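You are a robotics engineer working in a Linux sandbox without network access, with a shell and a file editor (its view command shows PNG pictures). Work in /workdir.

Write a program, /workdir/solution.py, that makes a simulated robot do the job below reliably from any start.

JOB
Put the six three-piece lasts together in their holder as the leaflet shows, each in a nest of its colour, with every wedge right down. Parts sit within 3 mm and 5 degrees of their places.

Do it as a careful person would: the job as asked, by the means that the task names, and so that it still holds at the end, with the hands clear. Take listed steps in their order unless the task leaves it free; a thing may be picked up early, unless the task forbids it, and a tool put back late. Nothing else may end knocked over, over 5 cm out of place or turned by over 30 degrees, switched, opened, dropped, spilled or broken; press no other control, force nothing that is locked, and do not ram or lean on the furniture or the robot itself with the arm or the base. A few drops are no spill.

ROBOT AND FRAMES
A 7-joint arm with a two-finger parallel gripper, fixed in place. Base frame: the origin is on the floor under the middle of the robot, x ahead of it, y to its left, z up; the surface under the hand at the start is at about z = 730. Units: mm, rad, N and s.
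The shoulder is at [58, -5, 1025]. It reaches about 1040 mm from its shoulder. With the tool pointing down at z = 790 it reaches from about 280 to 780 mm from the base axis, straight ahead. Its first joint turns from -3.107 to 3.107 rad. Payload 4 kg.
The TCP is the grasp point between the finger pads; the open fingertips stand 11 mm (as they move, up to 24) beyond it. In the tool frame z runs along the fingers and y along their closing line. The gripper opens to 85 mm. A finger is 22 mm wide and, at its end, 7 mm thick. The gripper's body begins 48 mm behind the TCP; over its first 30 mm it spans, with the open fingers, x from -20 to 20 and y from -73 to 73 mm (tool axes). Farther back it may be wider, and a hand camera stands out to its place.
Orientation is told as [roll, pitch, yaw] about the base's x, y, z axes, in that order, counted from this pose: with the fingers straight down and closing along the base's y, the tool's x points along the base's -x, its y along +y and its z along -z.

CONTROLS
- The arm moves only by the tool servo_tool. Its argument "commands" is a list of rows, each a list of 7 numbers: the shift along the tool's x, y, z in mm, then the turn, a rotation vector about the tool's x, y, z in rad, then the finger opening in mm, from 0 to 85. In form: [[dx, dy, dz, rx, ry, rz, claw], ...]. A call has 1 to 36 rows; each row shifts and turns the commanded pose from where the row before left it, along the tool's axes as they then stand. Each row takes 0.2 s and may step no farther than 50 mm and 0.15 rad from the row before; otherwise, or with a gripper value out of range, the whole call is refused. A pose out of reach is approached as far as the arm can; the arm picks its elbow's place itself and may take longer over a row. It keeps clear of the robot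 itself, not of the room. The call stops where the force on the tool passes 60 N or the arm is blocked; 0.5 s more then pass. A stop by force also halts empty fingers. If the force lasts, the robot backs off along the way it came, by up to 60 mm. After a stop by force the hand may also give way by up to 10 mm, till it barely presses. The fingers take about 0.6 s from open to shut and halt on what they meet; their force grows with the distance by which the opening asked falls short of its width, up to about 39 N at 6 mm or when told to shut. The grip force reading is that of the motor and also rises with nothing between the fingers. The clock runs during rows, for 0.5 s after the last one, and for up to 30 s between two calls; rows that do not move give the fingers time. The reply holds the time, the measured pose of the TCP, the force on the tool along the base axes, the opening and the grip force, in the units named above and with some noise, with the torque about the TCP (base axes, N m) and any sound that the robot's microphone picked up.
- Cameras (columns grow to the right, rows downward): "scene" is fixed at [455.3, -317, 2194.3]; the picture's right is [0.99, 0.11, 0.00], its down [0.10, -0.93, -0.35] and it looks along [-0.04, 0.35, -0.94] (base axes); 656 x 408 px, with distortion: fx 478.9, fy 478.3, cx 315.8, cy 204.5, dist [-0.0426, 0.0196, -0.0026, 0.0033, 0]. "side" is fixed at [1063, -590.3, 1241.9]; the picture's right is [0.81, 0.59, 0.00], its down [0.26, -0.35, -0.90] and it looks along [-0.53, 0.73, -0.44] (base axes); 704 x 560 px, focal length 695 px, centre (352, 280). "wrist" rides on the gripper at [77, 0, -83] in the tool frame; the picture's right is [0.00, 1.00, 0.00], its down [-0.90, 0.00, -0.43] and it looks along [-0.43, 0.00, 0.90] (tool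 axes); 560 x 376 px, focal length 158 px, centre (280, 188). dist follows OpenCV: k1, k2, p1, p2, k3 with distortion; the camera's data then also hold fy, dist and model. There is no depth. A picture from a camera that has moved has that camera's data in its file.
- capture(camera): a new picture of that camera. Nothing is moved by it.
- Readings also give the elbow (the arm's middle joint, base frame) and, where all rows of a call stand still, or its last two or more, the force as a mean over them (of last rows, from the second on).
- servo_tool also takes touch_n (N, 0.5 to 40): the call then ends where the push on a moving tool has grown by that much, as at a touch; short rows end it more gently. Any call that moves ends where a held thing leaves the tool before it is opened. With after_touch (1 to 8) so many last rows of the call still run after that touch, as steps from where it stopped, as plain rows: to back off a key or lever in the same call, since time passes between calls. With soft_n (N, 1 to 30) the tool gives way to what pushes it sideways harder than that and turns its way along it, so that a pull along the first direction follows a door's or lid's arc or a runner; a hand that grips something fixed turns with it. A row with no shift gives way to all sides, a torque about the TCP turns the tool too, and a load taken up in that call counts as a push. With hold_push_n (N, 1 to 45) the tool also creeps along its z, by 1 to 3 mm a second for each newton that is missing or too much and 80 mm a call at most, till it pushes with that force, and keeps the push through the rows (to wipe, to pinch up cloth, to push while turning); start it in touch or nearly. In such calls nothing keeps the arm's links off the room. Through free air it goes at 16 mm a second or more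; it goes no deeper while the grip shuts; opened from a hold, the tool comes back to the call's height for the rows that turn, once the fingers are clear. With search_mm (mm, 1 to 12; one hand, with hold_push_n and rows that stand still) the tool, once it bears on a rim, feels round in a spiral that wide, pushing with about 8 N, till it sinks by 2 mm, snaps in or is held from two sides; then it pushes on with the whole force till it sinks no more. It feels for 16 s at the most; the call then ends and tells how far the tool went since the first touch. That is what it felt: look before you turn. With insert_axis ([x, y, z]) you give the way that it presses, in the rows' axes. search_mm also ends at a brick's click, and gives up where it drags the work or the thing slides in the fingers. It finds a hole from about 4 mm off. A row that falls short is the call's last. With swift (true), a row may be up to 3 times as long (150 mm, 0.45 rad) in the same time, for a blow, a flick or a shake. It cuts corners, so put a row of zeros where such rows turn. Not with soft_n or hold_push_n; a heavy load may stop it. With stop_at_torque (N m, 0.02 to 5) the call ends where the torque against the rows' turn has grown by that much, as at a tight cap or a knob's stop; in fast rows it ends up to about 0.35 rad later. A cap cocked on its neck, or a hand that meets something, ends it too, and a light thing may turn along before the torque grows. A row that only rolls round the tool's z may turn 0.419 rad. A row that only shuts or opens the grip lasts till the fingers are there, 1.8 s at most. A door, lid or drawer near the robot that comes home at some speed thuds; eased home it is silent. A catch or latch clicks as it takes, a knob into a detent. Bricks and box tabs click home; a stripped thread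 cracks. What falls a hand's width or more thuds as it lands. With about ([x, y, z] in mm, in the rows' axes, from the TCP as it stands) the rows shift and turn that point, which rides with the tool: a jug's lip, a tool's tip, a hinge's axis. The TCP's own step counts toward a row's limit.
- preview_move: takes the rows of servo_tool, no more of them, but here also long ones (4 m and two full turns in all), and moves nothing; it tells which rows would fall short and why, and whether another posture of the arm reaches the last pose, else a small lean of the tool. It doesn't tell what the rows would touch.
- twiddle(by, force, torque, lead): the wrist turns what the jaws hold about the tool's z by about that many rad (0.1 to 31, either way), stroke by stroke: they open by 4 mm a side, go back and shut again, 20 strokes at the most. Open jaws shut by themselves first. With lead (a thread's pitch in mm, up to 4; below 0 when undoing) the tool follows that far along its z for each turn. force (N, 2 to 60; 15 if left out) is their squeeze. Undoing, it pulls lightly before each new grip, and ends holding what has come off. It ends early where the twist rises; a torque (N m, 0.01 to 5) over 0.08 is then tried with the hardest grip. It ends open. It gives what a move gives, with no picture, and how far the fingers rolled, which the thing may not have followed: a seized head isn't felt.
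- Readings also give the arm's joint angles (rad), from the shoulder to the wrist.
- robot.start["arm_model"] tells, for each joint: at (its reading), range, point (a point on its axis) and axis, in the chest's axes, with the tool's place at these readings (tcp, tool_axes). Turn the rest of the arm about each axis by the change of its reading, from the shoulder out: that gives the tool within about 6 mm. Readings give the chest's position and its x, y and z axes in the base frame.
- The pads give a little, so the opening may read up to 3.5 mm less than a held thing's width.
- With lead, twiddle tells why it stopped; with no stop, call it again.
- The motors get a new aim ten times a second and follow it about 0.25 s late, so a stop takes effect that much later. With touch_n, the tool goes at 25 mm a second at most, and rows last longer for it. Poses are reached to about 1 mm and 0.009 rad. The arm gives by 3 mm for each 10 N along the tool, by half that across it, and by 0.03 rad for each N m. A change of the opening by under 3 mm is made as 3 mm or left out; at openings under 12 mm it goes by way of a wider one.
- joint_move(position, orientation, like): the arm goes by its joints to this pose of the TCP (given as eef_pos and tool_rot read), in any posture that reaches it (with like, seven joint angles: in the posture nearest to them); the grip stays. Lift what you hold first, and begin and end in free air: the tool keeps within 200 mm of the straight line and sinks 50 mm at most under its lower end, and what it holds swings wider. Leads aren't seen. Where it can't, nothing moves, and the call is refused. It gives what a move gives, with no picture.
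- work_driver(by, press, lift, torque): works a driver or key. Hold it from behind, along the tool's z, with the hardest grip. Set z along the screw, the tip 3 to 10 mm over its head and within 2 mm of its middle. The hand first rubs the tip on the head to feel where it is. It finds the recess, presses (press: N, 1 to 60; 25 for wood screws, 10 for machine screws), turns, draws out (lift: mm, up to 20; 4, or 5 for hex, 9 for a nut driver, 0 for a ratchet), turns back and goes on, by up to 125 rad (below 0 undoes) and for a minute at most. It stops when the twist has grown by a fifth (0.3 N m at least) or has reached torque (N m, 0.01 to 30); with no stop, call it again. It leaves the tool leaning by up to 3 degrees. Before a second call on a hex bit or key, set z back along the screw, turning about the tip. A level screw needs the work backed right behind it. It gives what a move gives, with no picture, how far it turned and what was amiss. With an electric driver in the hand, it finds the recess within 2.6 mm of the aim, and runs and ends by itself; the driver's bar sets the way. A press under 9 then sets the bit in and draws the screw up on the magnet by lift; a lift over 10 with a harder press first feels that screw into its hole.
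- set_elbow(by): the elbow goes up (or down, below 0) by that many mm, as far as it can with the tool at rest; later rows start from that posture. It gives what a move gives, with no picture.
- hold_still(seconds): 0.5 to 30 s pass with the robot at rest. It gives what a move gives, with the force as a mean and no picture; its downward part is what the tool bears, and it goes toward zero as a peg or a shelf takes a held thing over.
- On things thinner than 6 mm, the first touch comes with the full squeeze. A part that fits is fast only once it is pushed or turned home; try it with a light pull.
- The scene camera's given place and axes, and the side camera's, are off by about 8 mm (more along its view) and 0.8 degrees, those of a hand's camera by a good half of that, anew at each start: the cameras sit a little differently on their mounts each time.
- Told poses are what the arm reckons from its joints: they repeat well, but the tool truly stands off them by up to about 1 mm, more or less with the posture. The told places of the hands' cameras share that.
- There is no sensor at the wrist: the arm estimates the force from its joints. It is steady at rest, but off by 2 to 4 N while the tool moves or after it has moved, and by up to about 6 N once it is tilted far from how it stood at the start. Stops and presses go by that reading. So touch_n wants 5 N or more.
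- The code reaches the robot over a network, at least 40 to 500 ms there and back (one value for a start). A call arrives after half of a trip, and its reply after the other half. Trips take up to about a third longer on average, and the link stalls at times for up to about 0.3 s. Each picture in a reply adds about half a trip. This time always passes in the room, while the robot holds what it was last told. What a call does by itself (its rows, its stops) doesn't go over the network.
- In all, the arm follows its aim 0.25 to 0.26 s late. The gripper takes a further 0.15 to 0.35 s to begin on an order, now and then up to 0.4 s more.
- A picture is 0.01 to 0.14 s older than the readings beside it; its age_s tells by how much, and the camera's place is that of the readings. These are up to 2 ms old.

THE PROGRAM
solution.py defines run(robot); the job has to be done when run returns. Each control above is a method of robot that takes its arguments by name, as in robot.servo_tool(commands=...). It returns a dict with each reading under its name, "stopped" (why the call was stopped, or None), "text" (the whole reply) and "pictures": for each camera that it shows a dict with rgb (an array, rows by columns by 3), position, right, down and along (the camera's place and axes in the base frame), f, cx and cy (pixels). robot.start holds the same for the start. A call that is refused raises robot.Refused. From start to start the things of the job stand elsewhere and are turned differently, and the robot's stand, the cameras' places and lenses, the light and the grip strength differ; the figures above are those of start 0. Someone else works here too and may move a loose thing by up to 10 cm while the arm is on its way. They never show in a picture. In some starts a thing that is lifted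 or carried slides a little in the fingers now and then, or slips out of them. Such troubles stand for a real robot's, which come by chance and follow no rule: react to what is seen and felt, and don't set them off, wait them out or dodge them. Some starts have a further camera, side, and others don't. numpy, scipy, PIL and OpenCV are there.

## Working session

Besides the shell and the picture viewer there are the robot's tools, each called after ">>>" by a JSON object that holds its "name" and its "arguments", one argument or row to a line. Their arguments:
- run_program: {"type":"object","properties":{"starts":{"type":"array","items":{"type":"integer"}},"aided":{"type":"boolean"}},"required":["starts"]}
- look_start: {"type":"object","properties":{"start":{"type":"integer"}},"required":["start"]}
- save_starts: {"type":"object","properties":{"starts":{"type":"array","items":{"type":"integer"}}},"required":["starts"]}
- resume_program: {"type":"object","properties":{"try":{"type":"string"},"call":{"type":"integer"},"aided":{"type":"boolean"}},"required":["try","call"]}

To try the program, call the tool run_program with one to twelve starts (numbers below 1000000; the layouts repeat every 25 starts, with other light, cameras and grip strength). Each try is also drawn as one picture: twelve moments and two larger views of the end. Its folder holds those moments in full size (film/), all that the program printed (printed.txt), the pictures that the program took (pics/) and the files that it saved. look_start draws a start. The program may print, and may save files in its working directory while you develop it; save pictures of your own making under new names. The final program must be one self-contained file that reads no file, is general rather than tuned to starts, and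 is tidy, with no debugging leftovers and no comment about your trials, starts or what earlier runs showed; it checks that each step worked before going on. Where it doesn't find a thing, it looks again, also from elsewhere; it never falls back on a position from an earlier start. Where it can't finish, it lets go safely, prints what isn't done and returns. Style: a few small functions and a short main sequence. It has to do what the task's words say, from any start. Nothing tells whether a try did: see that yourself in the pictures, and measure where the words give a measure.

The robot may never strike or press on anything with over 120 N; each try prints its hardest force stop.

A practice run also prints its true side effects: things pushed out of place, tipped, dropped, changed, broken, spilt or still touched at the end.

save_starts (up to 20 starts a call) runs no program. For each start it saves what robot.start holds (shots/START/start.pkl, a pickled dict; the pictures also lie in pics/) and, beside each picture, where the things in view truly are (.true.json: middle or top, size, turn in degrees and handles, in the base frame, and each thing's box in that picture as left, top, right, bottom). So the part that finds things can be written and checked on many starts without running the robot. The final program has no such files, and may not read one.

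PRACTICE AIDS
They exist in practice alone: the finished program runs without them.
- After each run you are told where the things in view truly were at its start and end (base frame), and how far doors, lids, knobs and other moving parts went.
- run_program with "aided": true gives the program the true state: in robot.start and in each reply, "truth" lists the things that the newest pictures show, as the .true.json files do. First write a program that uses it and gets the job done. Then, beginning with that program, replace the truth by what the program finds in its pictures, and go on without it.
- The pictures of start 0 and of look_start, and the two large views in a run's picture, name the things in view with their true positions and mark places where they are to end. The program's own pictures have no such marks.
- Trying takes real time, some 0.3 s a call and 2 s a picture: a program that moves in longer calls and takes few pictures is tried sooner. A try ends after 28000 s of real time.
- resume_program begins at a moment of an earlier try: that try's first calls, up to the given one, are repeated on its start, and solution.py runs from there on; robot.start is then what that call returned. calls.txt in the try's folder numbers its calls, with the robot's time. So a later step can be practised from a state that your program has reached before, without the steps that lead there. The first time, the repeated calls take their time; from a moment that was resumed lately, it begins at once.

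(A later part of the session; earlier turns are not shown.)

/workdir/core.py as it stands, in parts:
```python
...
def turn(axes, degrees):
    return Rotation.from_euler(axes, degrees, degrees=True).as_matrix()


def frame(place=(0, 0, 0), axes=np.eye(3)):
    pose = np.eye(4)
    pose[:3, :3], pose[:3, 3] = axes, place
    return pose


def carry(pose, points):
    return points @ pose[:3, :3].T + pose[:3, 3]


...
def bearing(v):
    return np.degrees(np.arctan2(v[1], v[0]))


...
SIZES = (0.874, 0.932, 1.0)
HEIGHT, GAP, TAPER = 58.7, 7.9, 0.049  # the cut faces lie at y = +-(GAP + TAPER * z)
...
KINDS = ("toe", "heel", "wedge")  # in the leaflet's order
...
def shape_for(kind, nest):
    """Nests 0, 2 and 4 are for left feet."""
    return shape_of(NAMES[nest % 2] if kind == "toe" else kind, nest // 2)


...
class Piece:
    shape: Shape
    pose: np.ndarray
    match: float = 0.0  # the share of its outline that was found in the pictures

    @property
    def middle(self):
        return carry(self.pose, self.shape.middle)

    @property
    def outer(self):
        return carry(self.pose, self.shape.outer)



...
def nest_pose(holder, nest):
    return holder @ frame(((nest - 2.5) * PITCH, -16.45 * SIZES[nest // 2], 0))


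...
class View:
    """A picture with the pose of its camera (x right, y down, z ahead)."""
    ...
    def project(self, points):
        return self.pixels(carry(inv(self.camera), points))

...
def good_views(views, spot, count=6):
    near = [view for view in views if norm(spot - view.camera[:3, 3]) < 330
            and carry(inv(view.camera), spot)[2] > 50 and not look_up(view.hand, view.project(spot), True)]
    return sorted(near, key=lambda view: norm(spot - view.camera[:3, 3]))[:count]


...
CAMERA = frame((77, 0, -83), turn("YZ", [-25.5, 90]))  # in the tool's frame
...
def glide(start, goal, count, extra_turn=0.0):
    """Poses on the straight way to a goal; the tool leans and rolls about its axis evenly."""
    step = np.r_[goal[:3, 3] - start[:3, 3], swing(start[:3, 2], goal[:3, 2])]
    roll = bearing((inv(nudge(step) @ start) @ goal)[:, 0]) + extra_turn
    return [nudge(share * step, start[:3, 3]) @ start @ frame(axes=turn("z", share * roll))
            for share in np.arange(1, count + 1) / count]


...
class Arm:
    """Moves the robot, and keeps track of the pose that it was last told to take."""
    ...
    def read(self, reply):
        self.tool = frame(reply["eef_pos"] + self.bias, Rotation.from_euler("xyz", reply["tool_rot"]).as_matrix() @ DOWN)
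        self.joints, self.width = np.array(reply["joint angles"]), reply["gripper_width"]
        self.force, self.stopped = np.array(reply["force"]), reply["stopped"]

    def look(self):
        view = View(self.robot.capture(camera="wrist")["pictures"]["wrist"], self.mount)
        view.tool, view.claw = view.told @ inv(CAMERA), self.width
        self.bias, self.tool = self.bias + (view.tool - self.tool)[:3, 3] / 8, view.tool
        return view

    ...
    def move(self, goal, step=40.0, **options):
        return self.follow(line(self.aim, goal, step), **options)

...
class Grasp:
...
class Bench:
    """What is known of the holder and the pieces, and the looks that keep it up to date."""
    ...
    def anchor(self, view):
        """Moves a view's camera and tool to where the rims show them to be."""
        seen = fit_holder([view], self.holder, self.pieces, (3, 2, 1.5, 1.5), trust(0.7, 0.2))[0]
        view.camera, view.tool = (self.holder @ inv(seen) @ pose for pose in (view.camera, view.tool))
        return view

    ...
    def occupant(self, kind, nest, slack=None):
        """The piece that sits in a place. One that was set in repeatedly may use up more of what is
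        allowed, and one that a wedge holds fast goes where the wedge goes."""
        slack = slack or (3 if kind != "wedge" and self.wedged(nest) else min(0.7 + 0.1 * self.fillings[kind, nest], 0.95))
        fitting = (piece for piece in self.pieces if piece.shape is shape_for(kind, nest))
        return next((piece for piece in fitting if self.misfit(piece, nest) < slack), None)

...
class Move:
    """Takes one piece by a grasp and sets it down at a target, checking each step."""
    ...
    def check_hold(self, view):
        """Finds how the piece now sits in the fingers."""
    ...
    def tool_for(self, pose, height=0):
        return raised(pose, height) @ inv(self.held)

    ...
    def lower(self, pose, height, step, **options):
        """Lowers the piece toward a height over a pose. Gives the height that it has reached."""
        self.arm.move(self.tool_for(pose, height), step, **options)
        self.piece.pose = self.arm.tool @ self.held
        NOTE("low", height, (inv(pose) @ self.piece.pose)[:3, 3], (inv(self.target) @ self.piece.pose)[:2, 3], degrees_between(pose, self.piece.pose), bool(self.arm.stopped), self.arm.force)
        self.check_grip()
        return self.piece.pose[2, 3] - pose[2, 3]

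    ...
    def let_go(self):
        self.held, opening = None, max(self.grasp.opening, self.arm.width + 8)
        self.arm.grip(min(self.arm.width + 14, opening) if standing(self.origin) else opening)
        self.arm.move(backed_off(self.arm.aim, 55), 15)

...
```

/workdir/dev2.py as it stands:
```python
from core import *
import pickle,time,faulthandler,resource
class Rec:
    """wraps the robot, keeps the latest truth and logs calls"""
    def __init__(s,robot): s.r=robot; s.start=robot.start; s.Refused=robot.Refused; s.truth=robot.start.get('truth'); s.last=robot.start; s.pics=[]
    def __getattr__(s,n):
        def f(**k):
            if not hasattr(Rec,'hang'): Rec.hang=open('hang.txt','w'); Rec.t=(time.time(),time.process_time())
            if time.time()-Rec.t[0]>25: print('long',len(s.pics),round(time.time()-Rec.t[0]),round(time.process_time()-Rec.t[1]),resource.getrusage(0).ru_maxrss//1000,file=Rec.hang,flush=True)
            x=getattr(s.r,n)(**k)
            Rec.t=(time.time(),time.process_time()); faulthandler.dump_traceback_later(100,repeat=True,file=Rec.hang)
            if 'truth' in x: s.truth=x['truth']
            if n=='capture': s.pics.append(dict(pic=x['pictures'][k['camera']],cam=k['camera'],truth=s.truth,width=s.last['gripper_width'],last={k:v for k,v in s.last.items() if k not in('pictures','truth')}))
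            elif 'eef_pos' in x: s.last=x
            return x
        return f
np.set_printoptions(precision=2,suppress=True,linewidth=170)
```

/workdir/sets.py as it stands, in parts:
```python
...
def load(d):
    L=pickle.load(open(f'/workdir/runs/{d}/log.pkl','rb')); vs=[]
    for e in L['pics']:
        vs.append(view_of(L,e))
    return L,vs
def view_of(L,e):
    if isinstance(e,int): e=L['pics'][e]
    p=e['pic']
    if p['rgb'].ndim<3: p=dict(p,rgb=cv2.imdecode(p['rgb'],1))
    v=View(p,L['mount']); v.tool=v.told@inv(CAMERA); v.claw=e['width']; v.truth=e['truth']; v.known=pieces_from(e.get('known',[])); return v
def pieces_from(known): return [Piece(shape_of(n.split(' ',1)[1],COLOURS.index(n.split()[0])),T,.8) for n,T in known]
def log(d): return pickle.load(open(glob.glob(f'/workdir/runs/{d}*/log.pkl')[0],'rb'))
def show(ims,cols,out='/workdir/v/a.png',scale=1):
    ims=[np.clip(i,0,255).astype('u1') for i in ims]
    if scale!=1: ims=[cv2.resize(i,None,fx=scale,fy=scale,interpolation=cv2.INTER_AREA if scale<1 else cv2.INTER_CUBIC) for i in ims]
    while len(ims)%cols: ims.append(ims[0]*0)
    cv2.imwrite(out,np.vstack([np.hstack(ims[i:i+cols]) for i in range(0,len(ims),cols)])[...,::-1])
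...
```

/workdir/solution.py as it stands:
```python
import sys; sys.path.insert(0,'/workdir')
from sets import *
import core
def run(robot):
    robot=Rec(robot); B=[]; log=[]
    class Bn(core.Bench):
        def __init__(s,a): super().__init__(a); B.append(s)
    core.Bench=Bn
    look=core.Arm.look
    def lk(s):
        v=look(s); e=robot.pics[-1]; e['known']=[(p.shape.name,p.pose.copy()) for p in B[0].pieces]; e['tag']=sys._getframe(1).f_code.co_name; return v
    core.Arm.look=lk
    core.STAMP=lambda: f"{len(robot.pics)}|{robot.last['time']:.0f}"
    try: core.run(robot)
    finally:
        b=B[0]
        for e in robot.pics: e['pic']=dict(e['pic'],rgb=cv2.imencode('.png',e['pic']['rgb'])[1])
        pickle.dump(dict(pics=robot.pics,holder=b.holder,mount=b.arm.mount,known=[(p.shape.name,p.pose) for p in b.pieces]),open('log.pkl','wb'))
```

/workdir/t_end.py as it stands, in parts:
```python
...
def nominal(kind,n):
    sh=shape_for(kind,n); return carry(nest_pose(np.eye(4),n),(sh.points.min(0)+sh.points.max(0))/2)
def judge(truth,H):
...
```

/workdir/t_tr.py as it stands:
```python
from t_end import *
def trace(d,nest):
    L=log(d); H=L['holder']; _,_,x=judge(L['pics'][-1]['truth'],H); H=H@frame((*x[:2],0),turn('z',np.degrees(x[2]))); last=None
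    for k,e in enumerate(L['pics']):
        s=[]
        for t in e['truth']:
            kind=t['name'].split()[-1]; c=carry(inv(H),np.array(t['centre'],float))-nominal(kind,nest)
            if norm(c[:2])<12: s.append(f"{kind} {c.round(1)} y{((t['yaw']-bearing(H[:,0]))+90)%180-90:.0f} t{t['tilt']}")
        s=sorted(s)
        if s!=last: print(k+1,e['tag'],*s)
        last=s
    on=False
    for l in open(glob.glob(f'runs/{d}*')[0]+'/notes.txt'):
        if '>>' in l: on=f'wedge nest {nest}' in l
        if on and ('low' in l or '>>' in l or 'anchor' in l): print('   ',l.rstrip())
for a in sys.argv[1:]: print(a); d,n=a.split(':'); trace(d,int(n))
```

```bash
cd /workdir; export OMP_NUM_THREADS=1 OPENBLAS_NUM_THREADS=1; cat > t_w.py <<'E'
from t_end import *
import re
R=[]
for d in sorted(sum([glob.glob(f'runs/{p}*') for p in sys.argv[1:]],[])):
    if 'All six' not in open(d+'/printed.txt').read(): continue
    L=pickle.load(open(d+'/log.pkl','rb')); H=L['holder']; _,_,x=judge(L['pics'][-1]['truth'],H); H=H@frame((*x[:2],0),turn('z',np.degrees(x[2])))
    def state(k,nest):
        o={}
        for t in L['pics'][k]['truth']:
            kind=t['name'].split()[-1]; c=carry(inv(H),np.array(t['centre'],float))-nominal(kind,nest)
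            if norm(c[:2])<12: o[kind]=(*c[:2],((t['yaw']-bearing(H[:,0]))+90)%180-90,t['tilt'])
        return o
    cur=None
    for l in open(d+'/notes.txt'):
        if '>>' in l:
            m=re.search(r'wedge nest (\d)',l); cur=m and dict(d=d[5:],nest=int(m[1]),low=[]); 
            if cur: R.append(cur)
        elif cur and ' low ' in l:
            a=[np.array(x.split(),float) for x in re.findall(r'\[([^\]]*)\]',l)]; k=int(l.split('|')[0])
            cur['low'].append((*a[1],a[0][2],*a[2])); cur['pre']=state(k-1,cur['nest']); cur['post']=state(-1,cur['nest'])
R=[r for r in R if r['low'] and len(r['pre'])==3 and len(r['post'])==3]
pickle.dump(R,open('w.pkl','wb'))
for r in sorted(R,key=lambda r:(r['nest']//2,r['post']['toe'][1]-r['post']['heel'][1])):
    a,b=r['pre'],r['post']; lo=np.array(r['low'])
    print(r['d'][:3],r['d'][9:],r['nest'],'pre t%4.1f h%4.1f dx%4.1f'%(a['toe'][1],a['heel'][1],a['toe'][0]-a['heel'][0]),'post t%4.1f w%4.1f h%4.1f T%d%d'%(b['toe'][1],b['wedge'][1],b['heel'][1],b['wedge'][3],b['heel'][3]),' '.join('%.0f:%.0f'%(q[2],q[5]) for q in lo))
E
python3 t_w.py 019 021 022 023
```

```text
023 35 0 pre t 0.4 h 1.0 dx 0.4 post t 0.4 w 0.2 h 0.3 T00 36:0 30:3 20:4 10:2 -2:7 -2:18
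021 34 1 pre t-0.5 h-0.6 dx 0.4 post t 0.2 w 0.7 h 0.1 T00 36:-3 29:1 21:6 10:5 -1:8 -2:16
021 44 1 pre t-0.5 h 0.1 dx-0.4 post t 0.9 w 0.7 h 0.8 T00 36:1 26:1 18:5 13:12 -2:8 -4:16 -4:26
023 46 1 pre t-0.2 h-1.0 dx-0.5 post t-0.2 w 0.3 h-0.3 T00 35:1 28:5 18:5 9:3 -2:8 -2:17
021 40 0 pre t 0.1 h-0.7 dx 1.8 post t 0.8 w 0.7 h 0.8 T00 36:-1 31:6 23:7 14:11 -1:6 -3:14 -3:25
023 30 1 pre t 0.6 h 0.5 dx-1.0 post t 1.3 w 1.1 h 1.2 T00 36:3 26:3 24:15 14:14 2:14 -4:17 -4:27
021 34 0 pre t-0.5 h-0.6 dx 1.0 post t 0.2 w-0.0 h 0.1 T10 35:-2 26:-1 20:5 9:2 -2:6 -2:16
023 49 1 pre t 0.0 h-0.1 dx-1.0 post t 0.7 w 0.5 h 0.6 T00 36:-4 26:-1 22:8 13:11 -1:9 -4:14 -4:24
021 31 1 pre t 0.5 h-0.3 dx-0.3 post t 0.5 w 0.4 h 0.4 T00 36:2 26:1 22:9 14:11 -0:9 -2:15 -2:24
023 46 0 pre t-1.2 h-0.6 dx 0.1 post t 0.2 w 0.0 h 0.1 T00 36:0 31:7 21:8 12:9 -2:6 -2:15
022 45 0 pre t 0.4 h-1.1 dx-0.6 post t 0.4 w 0.9 h 0.3 T00 36:1 26:2 21:10 14:13 -0:11 -2:20 -2:30
019 26 1 pre t-0.8 h 0.6 dx-0.5 post t 0.2 w 0.3 h-0.4 T00 41:8 36:8 26:8 17:7 6:8 -0:10 -0:18
021 42 1 pre t-0.5 h 0.1 dx-1.8 post t 0.2 w 0.0 h-0.6 T00 36:2 30:9 25:15 16:15 2:15 -2:20 -4:28 -4:40
021 38 0 pre t-1.7 h-0.4 dx-0.3 post t 1.1 w 0.2 h 0.3 T00 36:2 28:4 21:9 11:8 -2:8 -2:19
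023 49 0 pre t-0.7 h-0.0 dx 0.3 post t 0.8 w-0.1 h-0.0 T00 36:-0 30:5 20:2 10:5 -2:7 -2:17
019 28 0 pre t 0.9 h 0.0 dx 1.7 post t 0.9 w 0.7 h 0.0 T00 36:1 26:-0 17:0 8:3 -2:8 -3:18
019 4 1 pre t 0.1 h-0.7 dx 1.1 post t 0.8 w 0.6 h 0.0 T00 36:-2 26:-1 20:5 12:8 0:9 -2:16 -3:25
019 37 0 pre t 0.6 h 0.5 dx-0.3 post t 1.3 w 1.1 h 0.5 T10 38:3 31:4 22:4 11:3 1:2 -2:8 -2:18
021 38 1 pre t-1.8 h-0.5 dx 0.5 post t 0.3 w 0.1 h-0.5 T00 36:2 27:4 24:14 14:13 1:13 -3:18 -4:27
019 18 1 pre t 0.3 h 0.2 dx-0.8 post t 1.0 w 0.1 h 0.2 T00 35:-1 28:2 19:6 8:4 -2:5 -3:14 -3:23
023 48 0 pre t 1.5 h 1.4 dx-0.3 post t 1.5 w 0.6 h-0.0 T00 36:3 28:6 20:8 10:7 -2:8 -2:18
019 18 0 pre t-0.2 h-1.0 dx-0.9 post t 0.6 w-0.3 h-1.0 T00 36:-0 26:-2 20:5 15:10 1:8 -3:11 -4:19
023 35 1 pre t-0.4 h 0.2 dx-0.2 post t 1.0 w-0.6 h-0.5 T00 37:-1 31:6 26:11 16:10 0:12 -2:18 -4:25 -4:35
021 44 0 pre t 0.2 h 0.1 dx 1.0 post t 0.9 w-0.7 h-0.6 T00 36:2 26:1 20:6 10:5 -2:8 -2:16 -4:27 -4:37
021 42 0 pre t-0.5 h-0.6 dx-0.4 post t 0.9 w-0.0 h-0.6 T10 36:2 29:5 21:8 10:7 -2:10 -2:22
023 47 1 pre t-1.1 h-0.4 dx 1.3 post t 1.1 w 0.2 h-0.4 T00 41:8 39:10 29:10 19:9 8:8 -0:10 -3:15 -3:24
019 26 0 pre t 0.3 h-0.3 dx-0.3 post t 1.3 w 0.4 h-0.3 T00 36:2 29:6 22:9 11:7 -0:10 -0:18
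023 47 0 pre t 0.6 h 0.5 dx-0.2 post t 1.3 w-0.3 h-0.9 T10 35:2 33:11 23:10 12:6 -0:8 -1:17
021 31 0 pre t-0.1 h-0.2 dx 1.1 post t 1.3 w-0.3 h-0.9 T10 36:2 33:10 23:11 14:10 -1:6 -2:16 -2:24
021 40 1 pre t-0.7 h-0.1 dx-0.2 post t 0.7 w-0.9 h-1.5 T00 36:-2 31:7 21:4 17:13 1:9 -3:15 -3:26
023 48 1 pre t-0.0 h-0.8 dx 1.2 post t 0.7 w-0.9 h-1.6 T10 36:1 27:4 20:9 11:11 -1:10 -2:19
021 36 1 pre t-1.2 h 0.8 dx 1.3 post t 0.2 w-0.7 h-2.0 T20 43:1 41:11 32:12 22:12 10:7 -1:7 -1:19
019 37 1 pre t-0.2 h 0.4 dx-0.2 post t 1.9 w-0.4 h-0.3 T10 40:6 35:7 25:8 15:7 4:4 -3:5 -3:15
021 36 0 pre t 0.5 h 0.4 dx 1.2 post t 1.9 w 0.3 h-1.0 T20 36:1 31:6 25:11 16:12 3:12 -3:15 -3:25
019 4 0 pre t-0.5 h 0.1 dx 0.4 post t 0.9 w-0.7 h-2.0 T12 36:0 33:8 27:11 16:12 4:12 -3:14 -3:23
022 45 1 pre t-0.1 h-1.6 dx 0.2 post t 0.7 w-1.0 h-2.3 T00 36:2 26:1 16:1 10:7 -2:8 -2:21
019 28 1 pre t-1.3 h 0.1 dx 0.4 post t 0.9 w-1.4 h-2.1 T23 40:8 37:10 27:11 17:12 8:10 2:10 -3:13 -3:24
023 30 0 pre t-0.0 h 0.6 dx 0.4 post t 1.4 w-0.9 h-1.6 T00 35:2 29:8 24:15 14:15 2:13 -3:17 -3:28
021 38 3 pre t-0.9 h-1.5 dx-0.2 post t-0.2 w-0.5 h-0.1 T00 39:0 29:-1 26:10 16:8 8:12 -0:10 -2:18 -2:28
023 48 3 pre t 0.2 h-1.2 dx-0.9 post t 0.2 w-0.2 h 0.2 T00 39:1 29:3 24:10 13:5 4:6 1:12 1:22
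023 46 3 pre t-0.0 h-0.7 dx-1.9 post t 0.7 w 0.3 h 0.0 T10 39:0 29:-1 25:5 16:6 6:7 -0:8 -1:17
021 34 3 pre t 0.0 h-1.3 dx-1.0 post t 0.0 w 0.4 h-0.6 T00 39:-2 29:-0 21:3 12:4 2:5 -1:8 -2:17
021 42 2 pre t-1.4 h-0.7 dx 0.3 post t 0.7 w 0.3 h 0.1 T00 39:1 33:7 25:10 16:10 4:7 -1:8 -2:17
019 37 3 pre t-0.0 h 0.0 dx-0.9 post t-0.7 w-1.1 h-1.4 T00 39:-0 35:8 29:12 19:13 6:8 1:11 -2:15 -2:25
019 37 2 pre t-1.3 h 0.8 dx 0.4 post t-0.6 w-0.3 h-1.3 T00 47:1 45:11 38:16 28:14 18:13 5:9 1:10 -3:14 -3:26
019 18 3 pre t-2.6 h-0.4 dx-0.1 post t 0.3 w-0.8 h-0.4 T10 43:4 38:4 28:4 18:5 7:4 -1:7 -1:12
021 36 3 pre t-0.6 h 0.9 dx 0.6 post t 0.9 w 0.5 h 0.2 T00 42:4 34:4 25:5 15:5 5:5 -2:8 -2:18
021 36 2 pre t-1.0 h-0.2 dx 0.5 post t 0.4 w 0.0 h-0.3 T00 45:8 43:11 34:12 24:14 14:12 1:11 -3:15 -3:27
019 18 2 pre t 0.5 h-0.1 dx 1.9 post t 0.5 w 0.1 h-0.9 T10 39:-2 30:0 27:10 19:12 7:10 3:10 -2:12 -3:22
023 30 2 pre t 0.2 h 1.0 dx 0.4 post t 0.2 w-0.9 h-1.2 T10 46:10 41:10 32:10 22:10 10:7 -0:9 -2:15 -3:24
021 34 2 pre t-0.7 h-1.4 dx-1.2 post t-0.0 w-0.4 h-1.4 T10 39:-2 28:-4 22:1 12:3 1:3 -1:10 -1:21
021 44 3 pre t-0.0 h 0.0 dx-1.0 post t 1.4 w-1.1 h-0.7 T00 39:1 34:7 25:6 15:8 4:6 -1:8 -2:16 -4:22 -4:31
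021 42 3 pre t-0.7 h-1.3 dx-0.3 post t 0.0 w-1.7 h-2.0 T00 39:1 35:10 29:14 18:13 8:12 4:16 -1:19 -3:26 -3:37
023 49 2 pre t-1.0 h-1.7 dx 0.3 post t-0.3 w-2.1 h-2.4 T00 38:-2 33:6 27:12 18:12 6:11 0:9 -1:16 -3:25 -3:35
019 28 2 pre t-0.8 h-0.1 dx 0.3 post t 1.3 w-0.5 h-0.8 T00 39:-1 33:3 23:4 13:4 3:3 -1:8 -2:16 -2:26
019 4 2 pre t-0.2 h 0.5 dx 0.3 post t 1.2 w 0.1 h-0.9 T00 42:4 39:8 29:10 19:10 8:5 -0:7 -1:16 -1:26
021 44 2 pre t-0.1 h-1.4 dx 1.0 post t-0.1 w-1.1 h-2.1 T20 39:2 29:1 20:2 17:12 5:11 1:13 -2:18 -2:27
023 35 3 pre t-0.3 h-0.2 dx 0.5 post t 1.1 w-0.7 h-0.9 T00 39:-0 36:10 26:8 16:8 6:8 -1:6 -2:17
022 45 2 pre t-0.1 h-0.0 dx 0.8 post t 1.3 w-0.5 h-0.7 T10 39:0 30:1 27:11 17:12 5:10 0:11 -2:21 -2:30
021 31 3 pre t-0.6 h-0.5 dx 0.5 post t 0.8 w-0.3 h-1.3 T00 39:0 30:2 28:12 19:14 7:10 0:9 -1:16 -1:24
023 47 3 pre t-1.1 h 0.4 dx-0.8 post t 1.0 w-0.0 h-1.0 T10 42:6 37:6 27:8 17:7 6:6 -2:6 -2:15
019 26 3 pre t-1.7 h 0.1 dx-0.5 post t 0.3 w-0.9 h-1.9 T00 43:6 36:6 26:6 16:6 8:6 -0:10 -0:19
023 47 2 pre t-1.6 h-0.1 dx 1.2 post t 1.3 w-0.5 h-1.5 T00 41:5 33:5 24:5 14:7 5:7 -2:11 -2:19
023 48 2 pre t 0.3 h 1.0 dx 0.4 post t 1.7 w-0.8 h-1.1 T00 40:2 36:13 28:17 19:16 7:11 1:12 -0:22 -4:26 -4:36
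021 40 3 pre t-1.2 h-1.1 dx-0.9 post t 1.0 w-0.8 h-1.8 T00 39:-2 33:5 24:5 15:4 5:5 -1:6 -1:17
021 40 2 pre t-1.8 h-0.3 dx-0.3 post t 0.4 w-0.7 h-2.4 T10 44:6 41:8 32:7 22:8 10:7 -1:6 -1:16
021 38 2 pre t-1.5 h-0.0 dx-0.3 post t 0.6 w-1.2 h-2.1 T00 45:1 43:11 34:12 23:12 14:13 -1:8 -2:17 -2:27
023 49 3 pre t-1.1 h-0.3 dx-1.7 post t 0.4 w-0.7 h-2.4 T00 45:7 41:7 32:6 22:7 12:8 -0:8 -3:13 -3:23
019 4 3 pre t 0.4 h-0.9 dx-0.9 post t 1.1 w-1.4 h-1.6 T00 39:-1 29:-1 22:3 12:3 3:3 -1:8 -0:17
019 26 2 pre t-2.6 h 0.2 dx-1.3 post t 0.4 w-1.8 h-2.8 T23 47:2 47:13 37:12 28:13 18:15 5:11 2:11 0:18 0:28
022 45 3 pre t 0.1 h 0.2 dx-1.2 post t 1.6 w-0.9 h-1.9 T10 40:2 36:10 26:10 16:9 6:9 -0:12 -0:21
023 46 2 pre t-1.7 h-2.3 dx 0.1 post t 1.1 w-1.4 h-2.3 T00 39:-0 32:4 28:11 20:12 7:8 0:10 -1:16 -2:23 -2:32
019 28 3 pre t-0.8 h-0.0 dx 1.1 post t 0.6 w-1.2 h-2.9 T10 44:6 41:10 31:9 21:10 11:9 -2:9 -2:17
021 31 2 pre t-0.5 h-0.5 dx-0.3 post t 0.9 w-1.6 h-3.3 T03 44:8 42:12 34:13 23:12 12:11 2:11 -2:17 -2:26
023 35 2 pre t-0.9 h 0.6 dx 1.1 post t 1.2 w-1.2 h-2.9 T22 46:10 44:10 34:10 24:11 14:10 -1:8 -1:17
023 30 3 pre t-1.3 h 0.2 dx 0.5 post t 1.5 w-1.0 h-2.7 T10 41:6 38:11 29:12 18:10 6:8 -0:11 -2:17 -2:26
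023 46 5 pre t-0.1 h 1.5 dx-0.5 post t-0.1 w-0.2 h-0.6 T00 51:1 50:11 42:12 29:10 21:13 10:10 4:14 -1:15 -1:23
021 34 4 pre t-1.2 h-0.3 dx 0.9 post t 0.2 w 0.1 h-0.3 T00 43:-2 36:2 31:9 23:12 11:9 2:10 -3:15 -3:25
023 48 4 pre t 0.9 h-0.3 dx 0.4 post t 0.2 w-0.6 h-0.3 T00 43:3 38:9 31:11 22:11 11:8 2:12 -1:18 -1:26
019 26 5 pre t-1.9 h 0.1 dx 0.5 post t 1.1 w 0.0 h 0.1 T00 47:8 42:7 33:7 23:7 13:8 3:7 -1:9 -1:18
019 4 5 pre t-0.3 h 1.4 dx-0.2 post t 1.1 w-0.4 h-0.7 T00 47:4 45:8 35:7 25:8 16:10 1:9 -1:14 -4:20 -4:29
019 18 5 pre t-1.5 h-0.5 dx 0.7 post t 0.6 w-0.2 h-1.2 T00 42:-1 37:5 31:8 23:10 13:11 4:11 -2:13 -2:20
019 28 4 pre t-0.7 h-0.4 dx 0.3 post t 1.4 w 0.7 h-1.1 T00 43:-0 34:-1 27:4 17:4 8:5 -1:6 -1:15
022 45 4 pre t 1.2 h-0.6 dx 0.7 post t 1.2 w-0.3 h-1.3 T00 43:1 33:1 23:3 16:6 6:6 -1:10 -1:20
```

```bash
cd /workdir; export OMP_NUM_THREADS=1 OPENBLAS_NUM_THREADS=1; cat > t_a.py <<'E'
from sets import *
ims=[]
for d,nest in (('021_start31',2),('023_start35',2),('019_start26',2)):
    L=log(d); H=L['holder']; c=carry(nest_pose(H,nest),UP*40)
    vs=good_views([view_of(L,k) for k in range(-10,0)],c,3)
    for v in vs:
        u=v.project(c); n=500; s=n/130
        ims.append(cv2.warpAffine(v.rgb,np.array([[s,0,n/2-s*u[0]],[0,s,n/2-s*u[1]]]),(n,n),flags=cv2.INTER_CUBIC))
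show(ims,3)
E
python3 t_a.py
```

```text
(no output)
```

View /workdir/v/a.png

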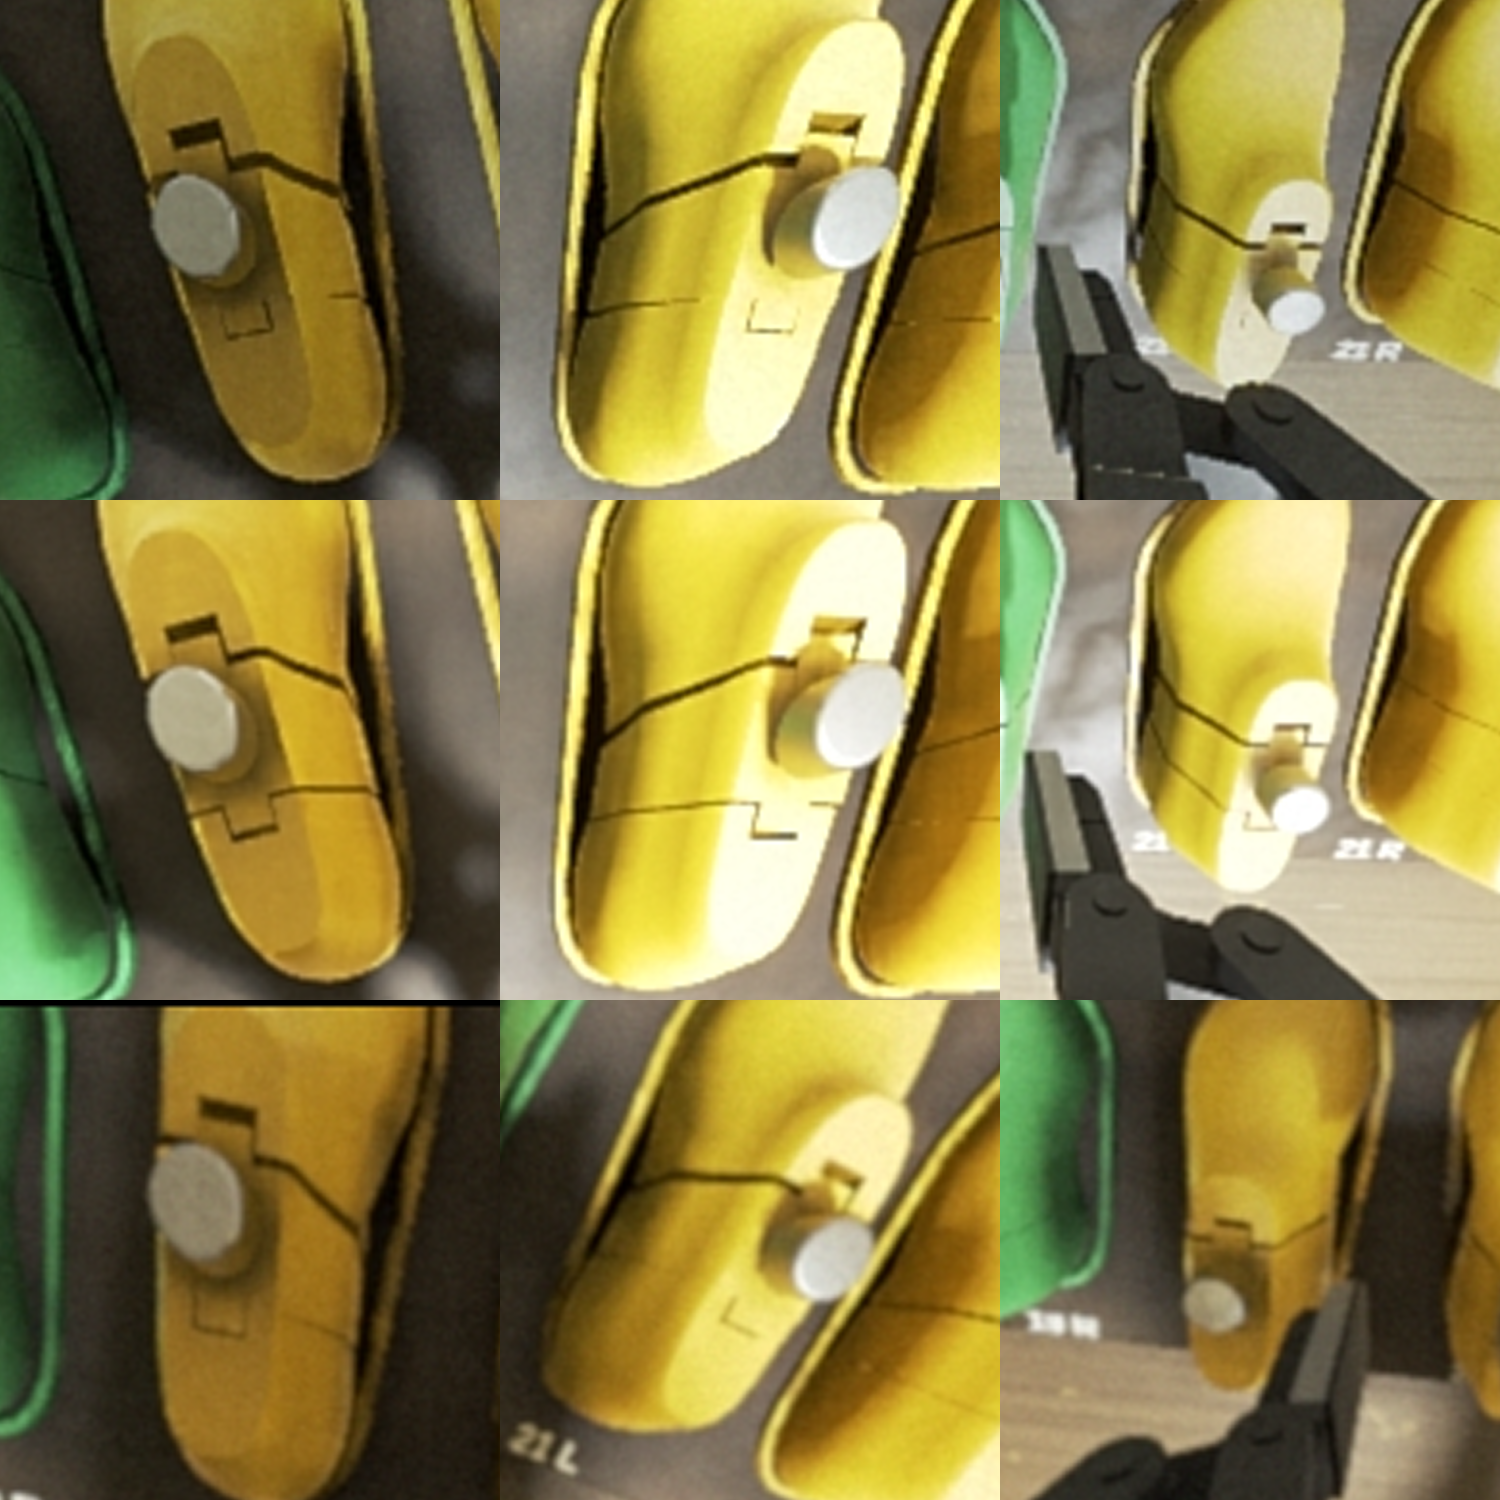

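```bash
cd /workdir; export OMP_NUM_THREADS=1 OPENBLAS_NUM_THREADS=1
grep capture runs/021_start31/calls.txt | sed -n '151p;155p'; grep -n ">>" runs/021_start31/notes.txt | grep wedge | cut -c1-90
cat > xw.py <<'E'
import sys; sys.path.insert(0,'/workdir')
from t_end import *
import core,json
def run(robot):
    V=json.load(open('/workdir/variant.json'))
    robot=Rec(robot); L=log(V['run']); k=V['pic']-1; nest=V['nest']
    arm=Arm(robot); arm.mount=L['mount']; b=Bench(arm); b.holder=L['holder']; b.pieces=pieces_from(L['pics'][k]['known']); arm.claw=0
    b.fillings.update(product(KINDS[:2],range(6)))
    H=L['holder']; _,_,x=judge(L['pics'][-1]['truth'],H); H=H@frame((*x[:2],0),turn('z',np.degrees(x[2])))
    place=nest_pose(b.holder,nest)
    w=min((p for p in b.pieces if p.shape is shape_for('wedge',nest)),key=lambda p:norm((p.pose-place)[:2,3]))
    v=View(robot.start['pictures']['wrist'],arm.mount); v.tool,v.claw=v.told@inv(CAMERA),arm.width
    m=Move(b,w,Grasp(np.eye(4),14,34,0),place,nest); m.held=inv(v.tool)@w.pose; told=v.tool; m.check_hold(b.anchor(v))
    toe,heel=(b.occupant(kind,nest) for kind in KINDS[:2]); home=glide(toe.pose,heel.pose,2)[0]
    home=told@inv(v.tool)@frame((*home[:2,3],place[2,3]),turn('z',bearing(home[:,0])))
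    print('toe',(inv(place)@toe.pose)[:3,3],'heel',(inv(place)@heel.pose)[:3,3],'home',(inv(place)@home)[:3,3])
    views=[]
    def rep(tag):
        views.append(arm.look()); s=[]
        for t in sorted(robot.truth,key=lambda t:t['name'][-2:]):
            kind=t['name'].split()[-1]; c=carry(inv(H),np.array(t['centre'],float))-nominal(kind,nest)
            if norm(c[:2])<12: s.append(f"{kind[0]}{c.round(1)}t{t['tilt']}")
        loc=inv(place)@arm.tool@m.held if m.held is not None else np.eye(4)
        print(tag,loc[:3,3].round(1),'%.1f'%np.degrees(loc[1,2]),(arm.force@place[:3,:3]).round(),*s)
    exec(open('/workdir/'+V['code']).read(),globals(),dict(locals()))
    pickle.dump([v.rgb for v in views],open('views.pkl','wb'))
E
cat > xw1.py <<'E'
top=HEIGHT*SIZES[w.shape.colour]
arm.move(m.tool_for(home,top+4),6); rep('top')
aim=home
for goal in np.arange(top-4,-22,-4):
    m.lower(aim,goal,2); rep('%.0f'%goal)
    aim=frame((m.tool_for(home)-arm.tool)[:3,3]*[V['gain'],V['gain'],0])@aim
arm.move(m.tool_for(home,-2),8); rep('ease')
m.let_go(); rep('free')
E
echo '{"run":"021_start31","pic":155,"nest":2,"code":"xw1.py","gain":0}' > variant.json; cp xw.py solution.py
```

```text
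442 739.1 s capture
465 771.1 s capture
139:135|631 >> blue wedge nest 4 [423.0 324.7 768.9] lean 1.06 0.04 [659.2 278.3] up 1.00 
153:139|664 >> green wedge nest 1 [373.2 395.4 764.6] lean 0.59 0.04 [484.0 455.9] up 1.00
167:143|695 >> green wedge nest 0 [529.2 218.1 764.7] lean 0.68 0.04 [425.1 514.6] up 1.00
181:147|725 >> yellow wedge nest 3 [387.9 256.7 767.4] lean 0.75 0.04 [601.1 337.8] up 1.0
196:151|756 >> yellow wedge nest 2 [551.2 149.3 766.7] lean 0.74 0.04 [542.2 396.5] up 1.0
211:155|788 >> blue wedge nest 5 [458.7 197.1 769.2] lean 4.94 5.01 [718.0 219.6] up 1.00 
```

>>> {"name": "resume_program", "arguments": {
  "try": "021_start31",
  "call": 465,
  "aided": true
}}

```text
start 31: the program ran to its end; ended at 804 s after 45 calls; force stops 0; side effects: none; picture: runs/024_start31/film.png
truly, at the start (base frame, mm): left last toe middle [90.0, 552.0, 760.0], turned 25.0 degrees; last heel middle [987.0, 48.0, 756.0], turned -69.0 degrees; last wedge middle [530.0, 219.0, 772.0], turned -45.0 degrees; right last toe middle [831.0, 181.0, 765.0], turned -47.0 degrees; last heel middle [262.0, 602.0, 765.0], turned 89.0 degrees; last wedge middle [375.0, 396.0, 772.0], turned 86.0 degrees; left last toe middle [780.0, -47.0, 767.0], turned -114.0 degrees; last heel middle [268.0, 352.0, 767.0], turned 98.0 degrees; last wedge middle [389.0, 257.0, 774.0], turned -6.0 degrees; right last toe middle [229.0, 450.0, 767.0], turned -51.0 degrees; last heel middle [563.0, 39.0, 767.0], turned -175.0 degrees; last wedge middle [552.0, 149.0, 774.0], turned 69.0 degrees; left last toe middle [706.0, 24.0, 769.0], turned -79.0 degrees; last heel middle [194.0, 738.0, 760.0], turned -139.0 degrees; last wedge middle [460.0, 198.0,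 776.0], turned -41.0 degrees; right last toe middle [396.0, 638.0, 769.0], turned -42.0 degrees
truly, at the end (base frame, mm): left last toe middle [457.0, 544.0, 781.0], turned -46.0 degrees; last heel middle [407.0, 497.0, 781.0], turned -46.0 degrees; last wedge middle [427.0, 515.0, 788.0], turned -46.0 degrees; right last toe middle [514.0, 486.0, 781.0], turned -44.0 degrees; last heel middle [468.0, 438.0, 781.0], turned -43.0 degrees; last wedge middle [486.0, 457.0, 788.0], turned 137.0 degrees; left last toe middle [575.0, 428.0, 783.0], turned -46.0 degrees; last heel middle [522.0, 378.0, 783.0], turned -45.0 degrees; last wedge middle [603.0, 338.0, 790.0], turned -45.0 degrees; right last toe middle [633.0, 370.0, 783.0], turned -44.0 degrees; last heel middle [583.0, 317.0, 783.0], turned -45.0 degrees; last wedge middle [543.0, 398.0, 790.0], turned 134.0 degrees; left last toe middle [694.0, 311.0, 785.0], turned -46.0 degrees; last heel middle [639.0, 258.0, 785.0], turned -46.0 degrees; last wedge middle [460.0, 198.0, 776.0], turned -41.0 degrees; right last toe middle [751.0, 253.0, 785.0], turned -44.0 degrees
toe [-1.58 -0.7  -0.11] heel [0.26 0.19 0.11] home [-0.46 -0.2   0.36]
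top [ 0.6 -0.  59.1] 0.0 [ 1. -0.  1.] h[ 0.3 -0.5 -0.2]t0 w[ 1.1  0.5 58.9]t1 t[-0.1 -0.5 -0.2]t0
51 [-0.2  0.3 51.1] 0.0 [ 1. -1.  0.] h[ 0.3 -0.5 -0.2]t0 w[-0.4  0.5 51.9]t1 t[-0.1 -0.5 -0.2]t0
47 [-0.3  0.3 46.4] 0.0 [ 1. -1. -0.] h[ 0.3 -0.5 -0.2]t0 w[-0.4  0.5 46.9]t1 t[-0.1 -0.5 -0.2]t0
43 [-0.2  0.2 44.7] -0.1 [-0. -0.  3.] h[ 0.3 -0.5 -0.2]t0 w[-0.4  0.5 44.9]t1 t[-0.1 -0.5 -0.2]t0
39 [-0.2  0.3 44.6] -0.1 [-0. -3. 10.] h[ 0.3 -0.5 -0.2]t0 w[-0.4  0.5 44.9]t1 t[-0.1 -0.5 -0.2]t0
35 [-0.7  0.8 41.2] -0.3 [-0. -1. 11.] h[-0.4  0.2 -0.2]t0 w[-1.1 -0.2 41.9]t2 t[-0.1 -1.9  0.8]t2
31 [-0.4  0.9 37.6] -0.4 [ 0. -1. 13.] h[ 0.3 -0.5 -0.2]t0 w[-1.1 -0.2 37.9]t3 t[-0.1 -1.9  0.8]t2
27 [-0.6  1.3 34.5] -0.4 [ 1. -2. 13.] h[ 0.3 -0.5 -0.2]t0 w[-1.1 -0.2 35.9]t3 t[-0.8 -1.2  0.8]t2
23 [-0.6  1.9 30.5] -0.4 [ 1. -2. 13.] h[ 0.3 -0.5 -0.2]t0 w[-0.4  0.5 31.9]t3 t[-0.1 -0.5 -0.2]t1
19 [-0.6  1.7 26.5] -0.4 [ 1. -2. 14.] h[ 0.3 -0.5 -0.2]t0 w[-0.4  0.5 26.9]t3 t[-0.1 -0.5 -0.2]t1
15 [-1.   1.8 22.2] -0.3 [-1. -2. 14.] h[ 0.3 -0.5 -0.2]t0 w[-0.4  0.5 22.9]t3 t[-0.1 -0.5 -0.2]t0
11 [-0.8  1.6 18.7] -0.3 [-2. -3. 14.] h[-0.4 -1.2 -0.2]t0 w[-1.1 -0.2 18.9]t3 t[-0.1 -0.5 -0.2]t0
7 [-0.9  1.4 14.8] -0.3 [-2. -3. 14.] h[-0.4 -1.2 -0.2]t0 w[-1.1 -0.2 15.9]t3 t[-0.1 -0.5 -0.2]t0
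3 [-0.3  3.3 11. ] -0.6 [ 0. -2. 14.] h[-0.4  0.2  0.8]t4 w[-0.4  1.9 11.9]t3 t[ 0.6  1.6 -0.2]t0
-1 [-0.3  1.9  4.2] -0.4 [-0. -3. 10.] h[-1.1 -1.9 -0.2]t0 w[-0.4  0.5  4.9]t2 t[-0.1  0.9 -0.2]t0
-5 [-0.6  1.9 -1.2] -0.3 [ 0. -2.  9.] h[-0.4  0.2 -0.2]t0 w[-0.4  0.5 -0.1]t1 t[ 0.6  1.6 -0.2]t0
-9 [-0.8  2.1 -1.4] -0.3 [-0. -4. 15.] h[-0.4  0.2 -0.2]t1 w[-1.1  1.2 -0.1]t1 t[ 0.6  1.6 -0.2]t0
-13 [-0.7  2.6 -1.3] -0.6 [ 0. -5. 19.] h[-0.4  0.2 -0.2]t1 w[-0.4  1.9 -0.1]t2 t[-0.1  2.3 -0.2]t1
-17 [-0.4  3.  -1.2] -0.7 [ 0. -7. 25.] h[-0.4  0.2 -0.2]t1 w[-0.4  1.9 -0.1]t2 t[-0.1  2.3 -0.2]t1
-21 [-0.4  3.2 -1.2] -0.8 [ -0. -10.  30.] h[-0.4  0.2 -0.2]t1 w[-0.4  1.9 -0.1]t2 t[-0.1  2.3 -0.2]t1
ease [-1.   0.5 -1.3] -0.1 [ 1. -1.  5.] h[-1.1 -1.9 -0.2]t1 w[-1.1 -0.2 -0.1]t2 t[ 0.6  1.6 -0.2]t0
free [0. 0. 0.] 0.0 [-1. -1.  0.] h[-1.8 -1.2 -0.2]t0 w[-1.1 -0.2 -0.1]t1 t[-0.1  0.9 -0.2]t0
```

```bash
cd /workdir; export OMP_NUM_THREADS=1 OPENBLAS_NUM_THREADS=1; cat > t_v.py <<'E'
from sets import *
import sys
V=pickle.load(open(f'runs/{sys.argv[1]}/views.pkl','rb')); print(len(V))
ks=list(map(int,sys.argv[2:]))
show([cv2.resize(V[k][150:280,225:335],None,fx=3.2,fy=3.2,interpolation=cv2.INTER_CUBIC) for k in ks],4)
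E
python3 t_v.py 024_start31 2 4 5 8 11 13 15 21
```

```text
22
```

View /workdir/v/a.png

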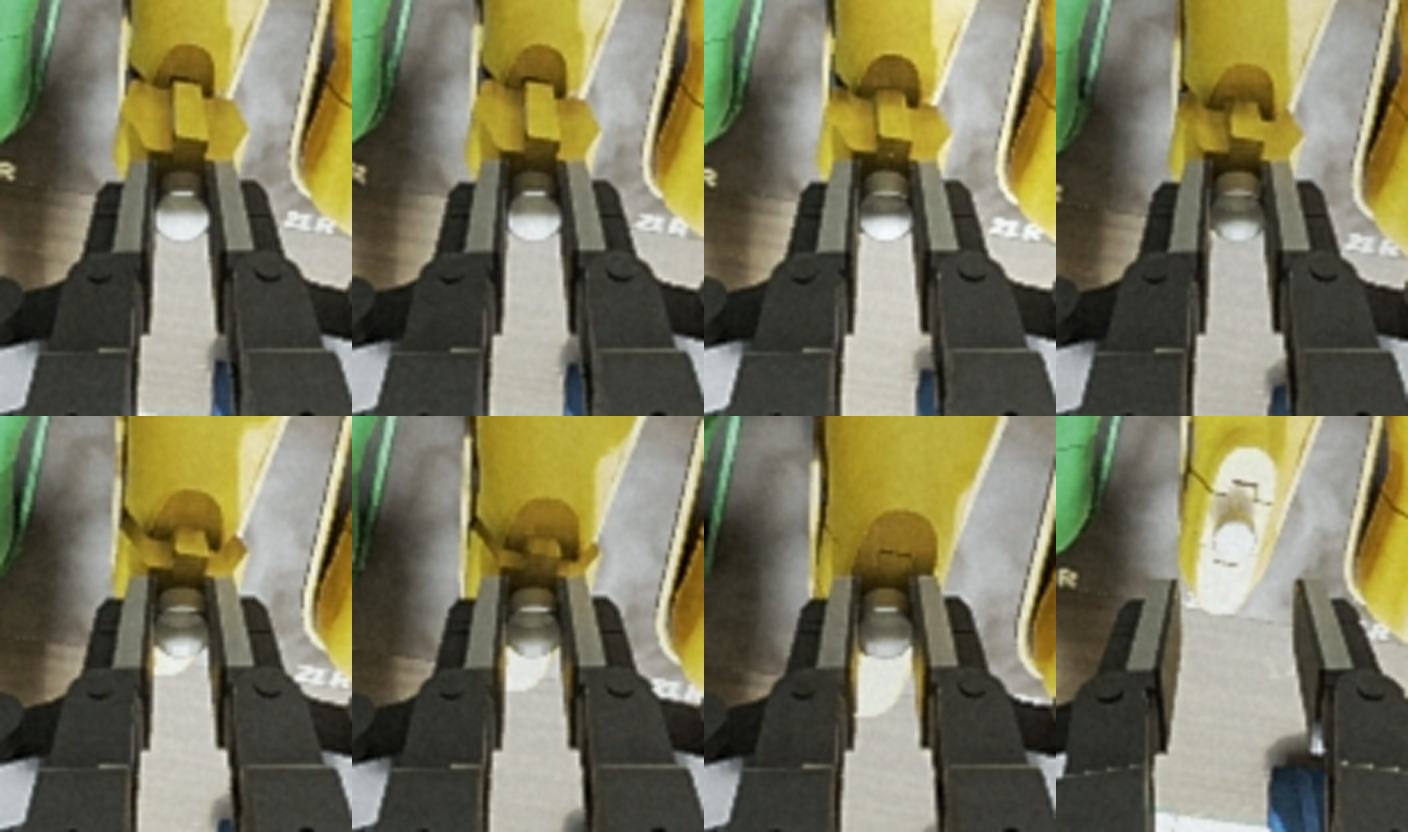

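```bash
cd /workdir; echo '{"run":"021_start31","pic":155,"nest":2,"code":"xw1.py","gain":0.7}' > variant.json
```

```text
(no output)
```

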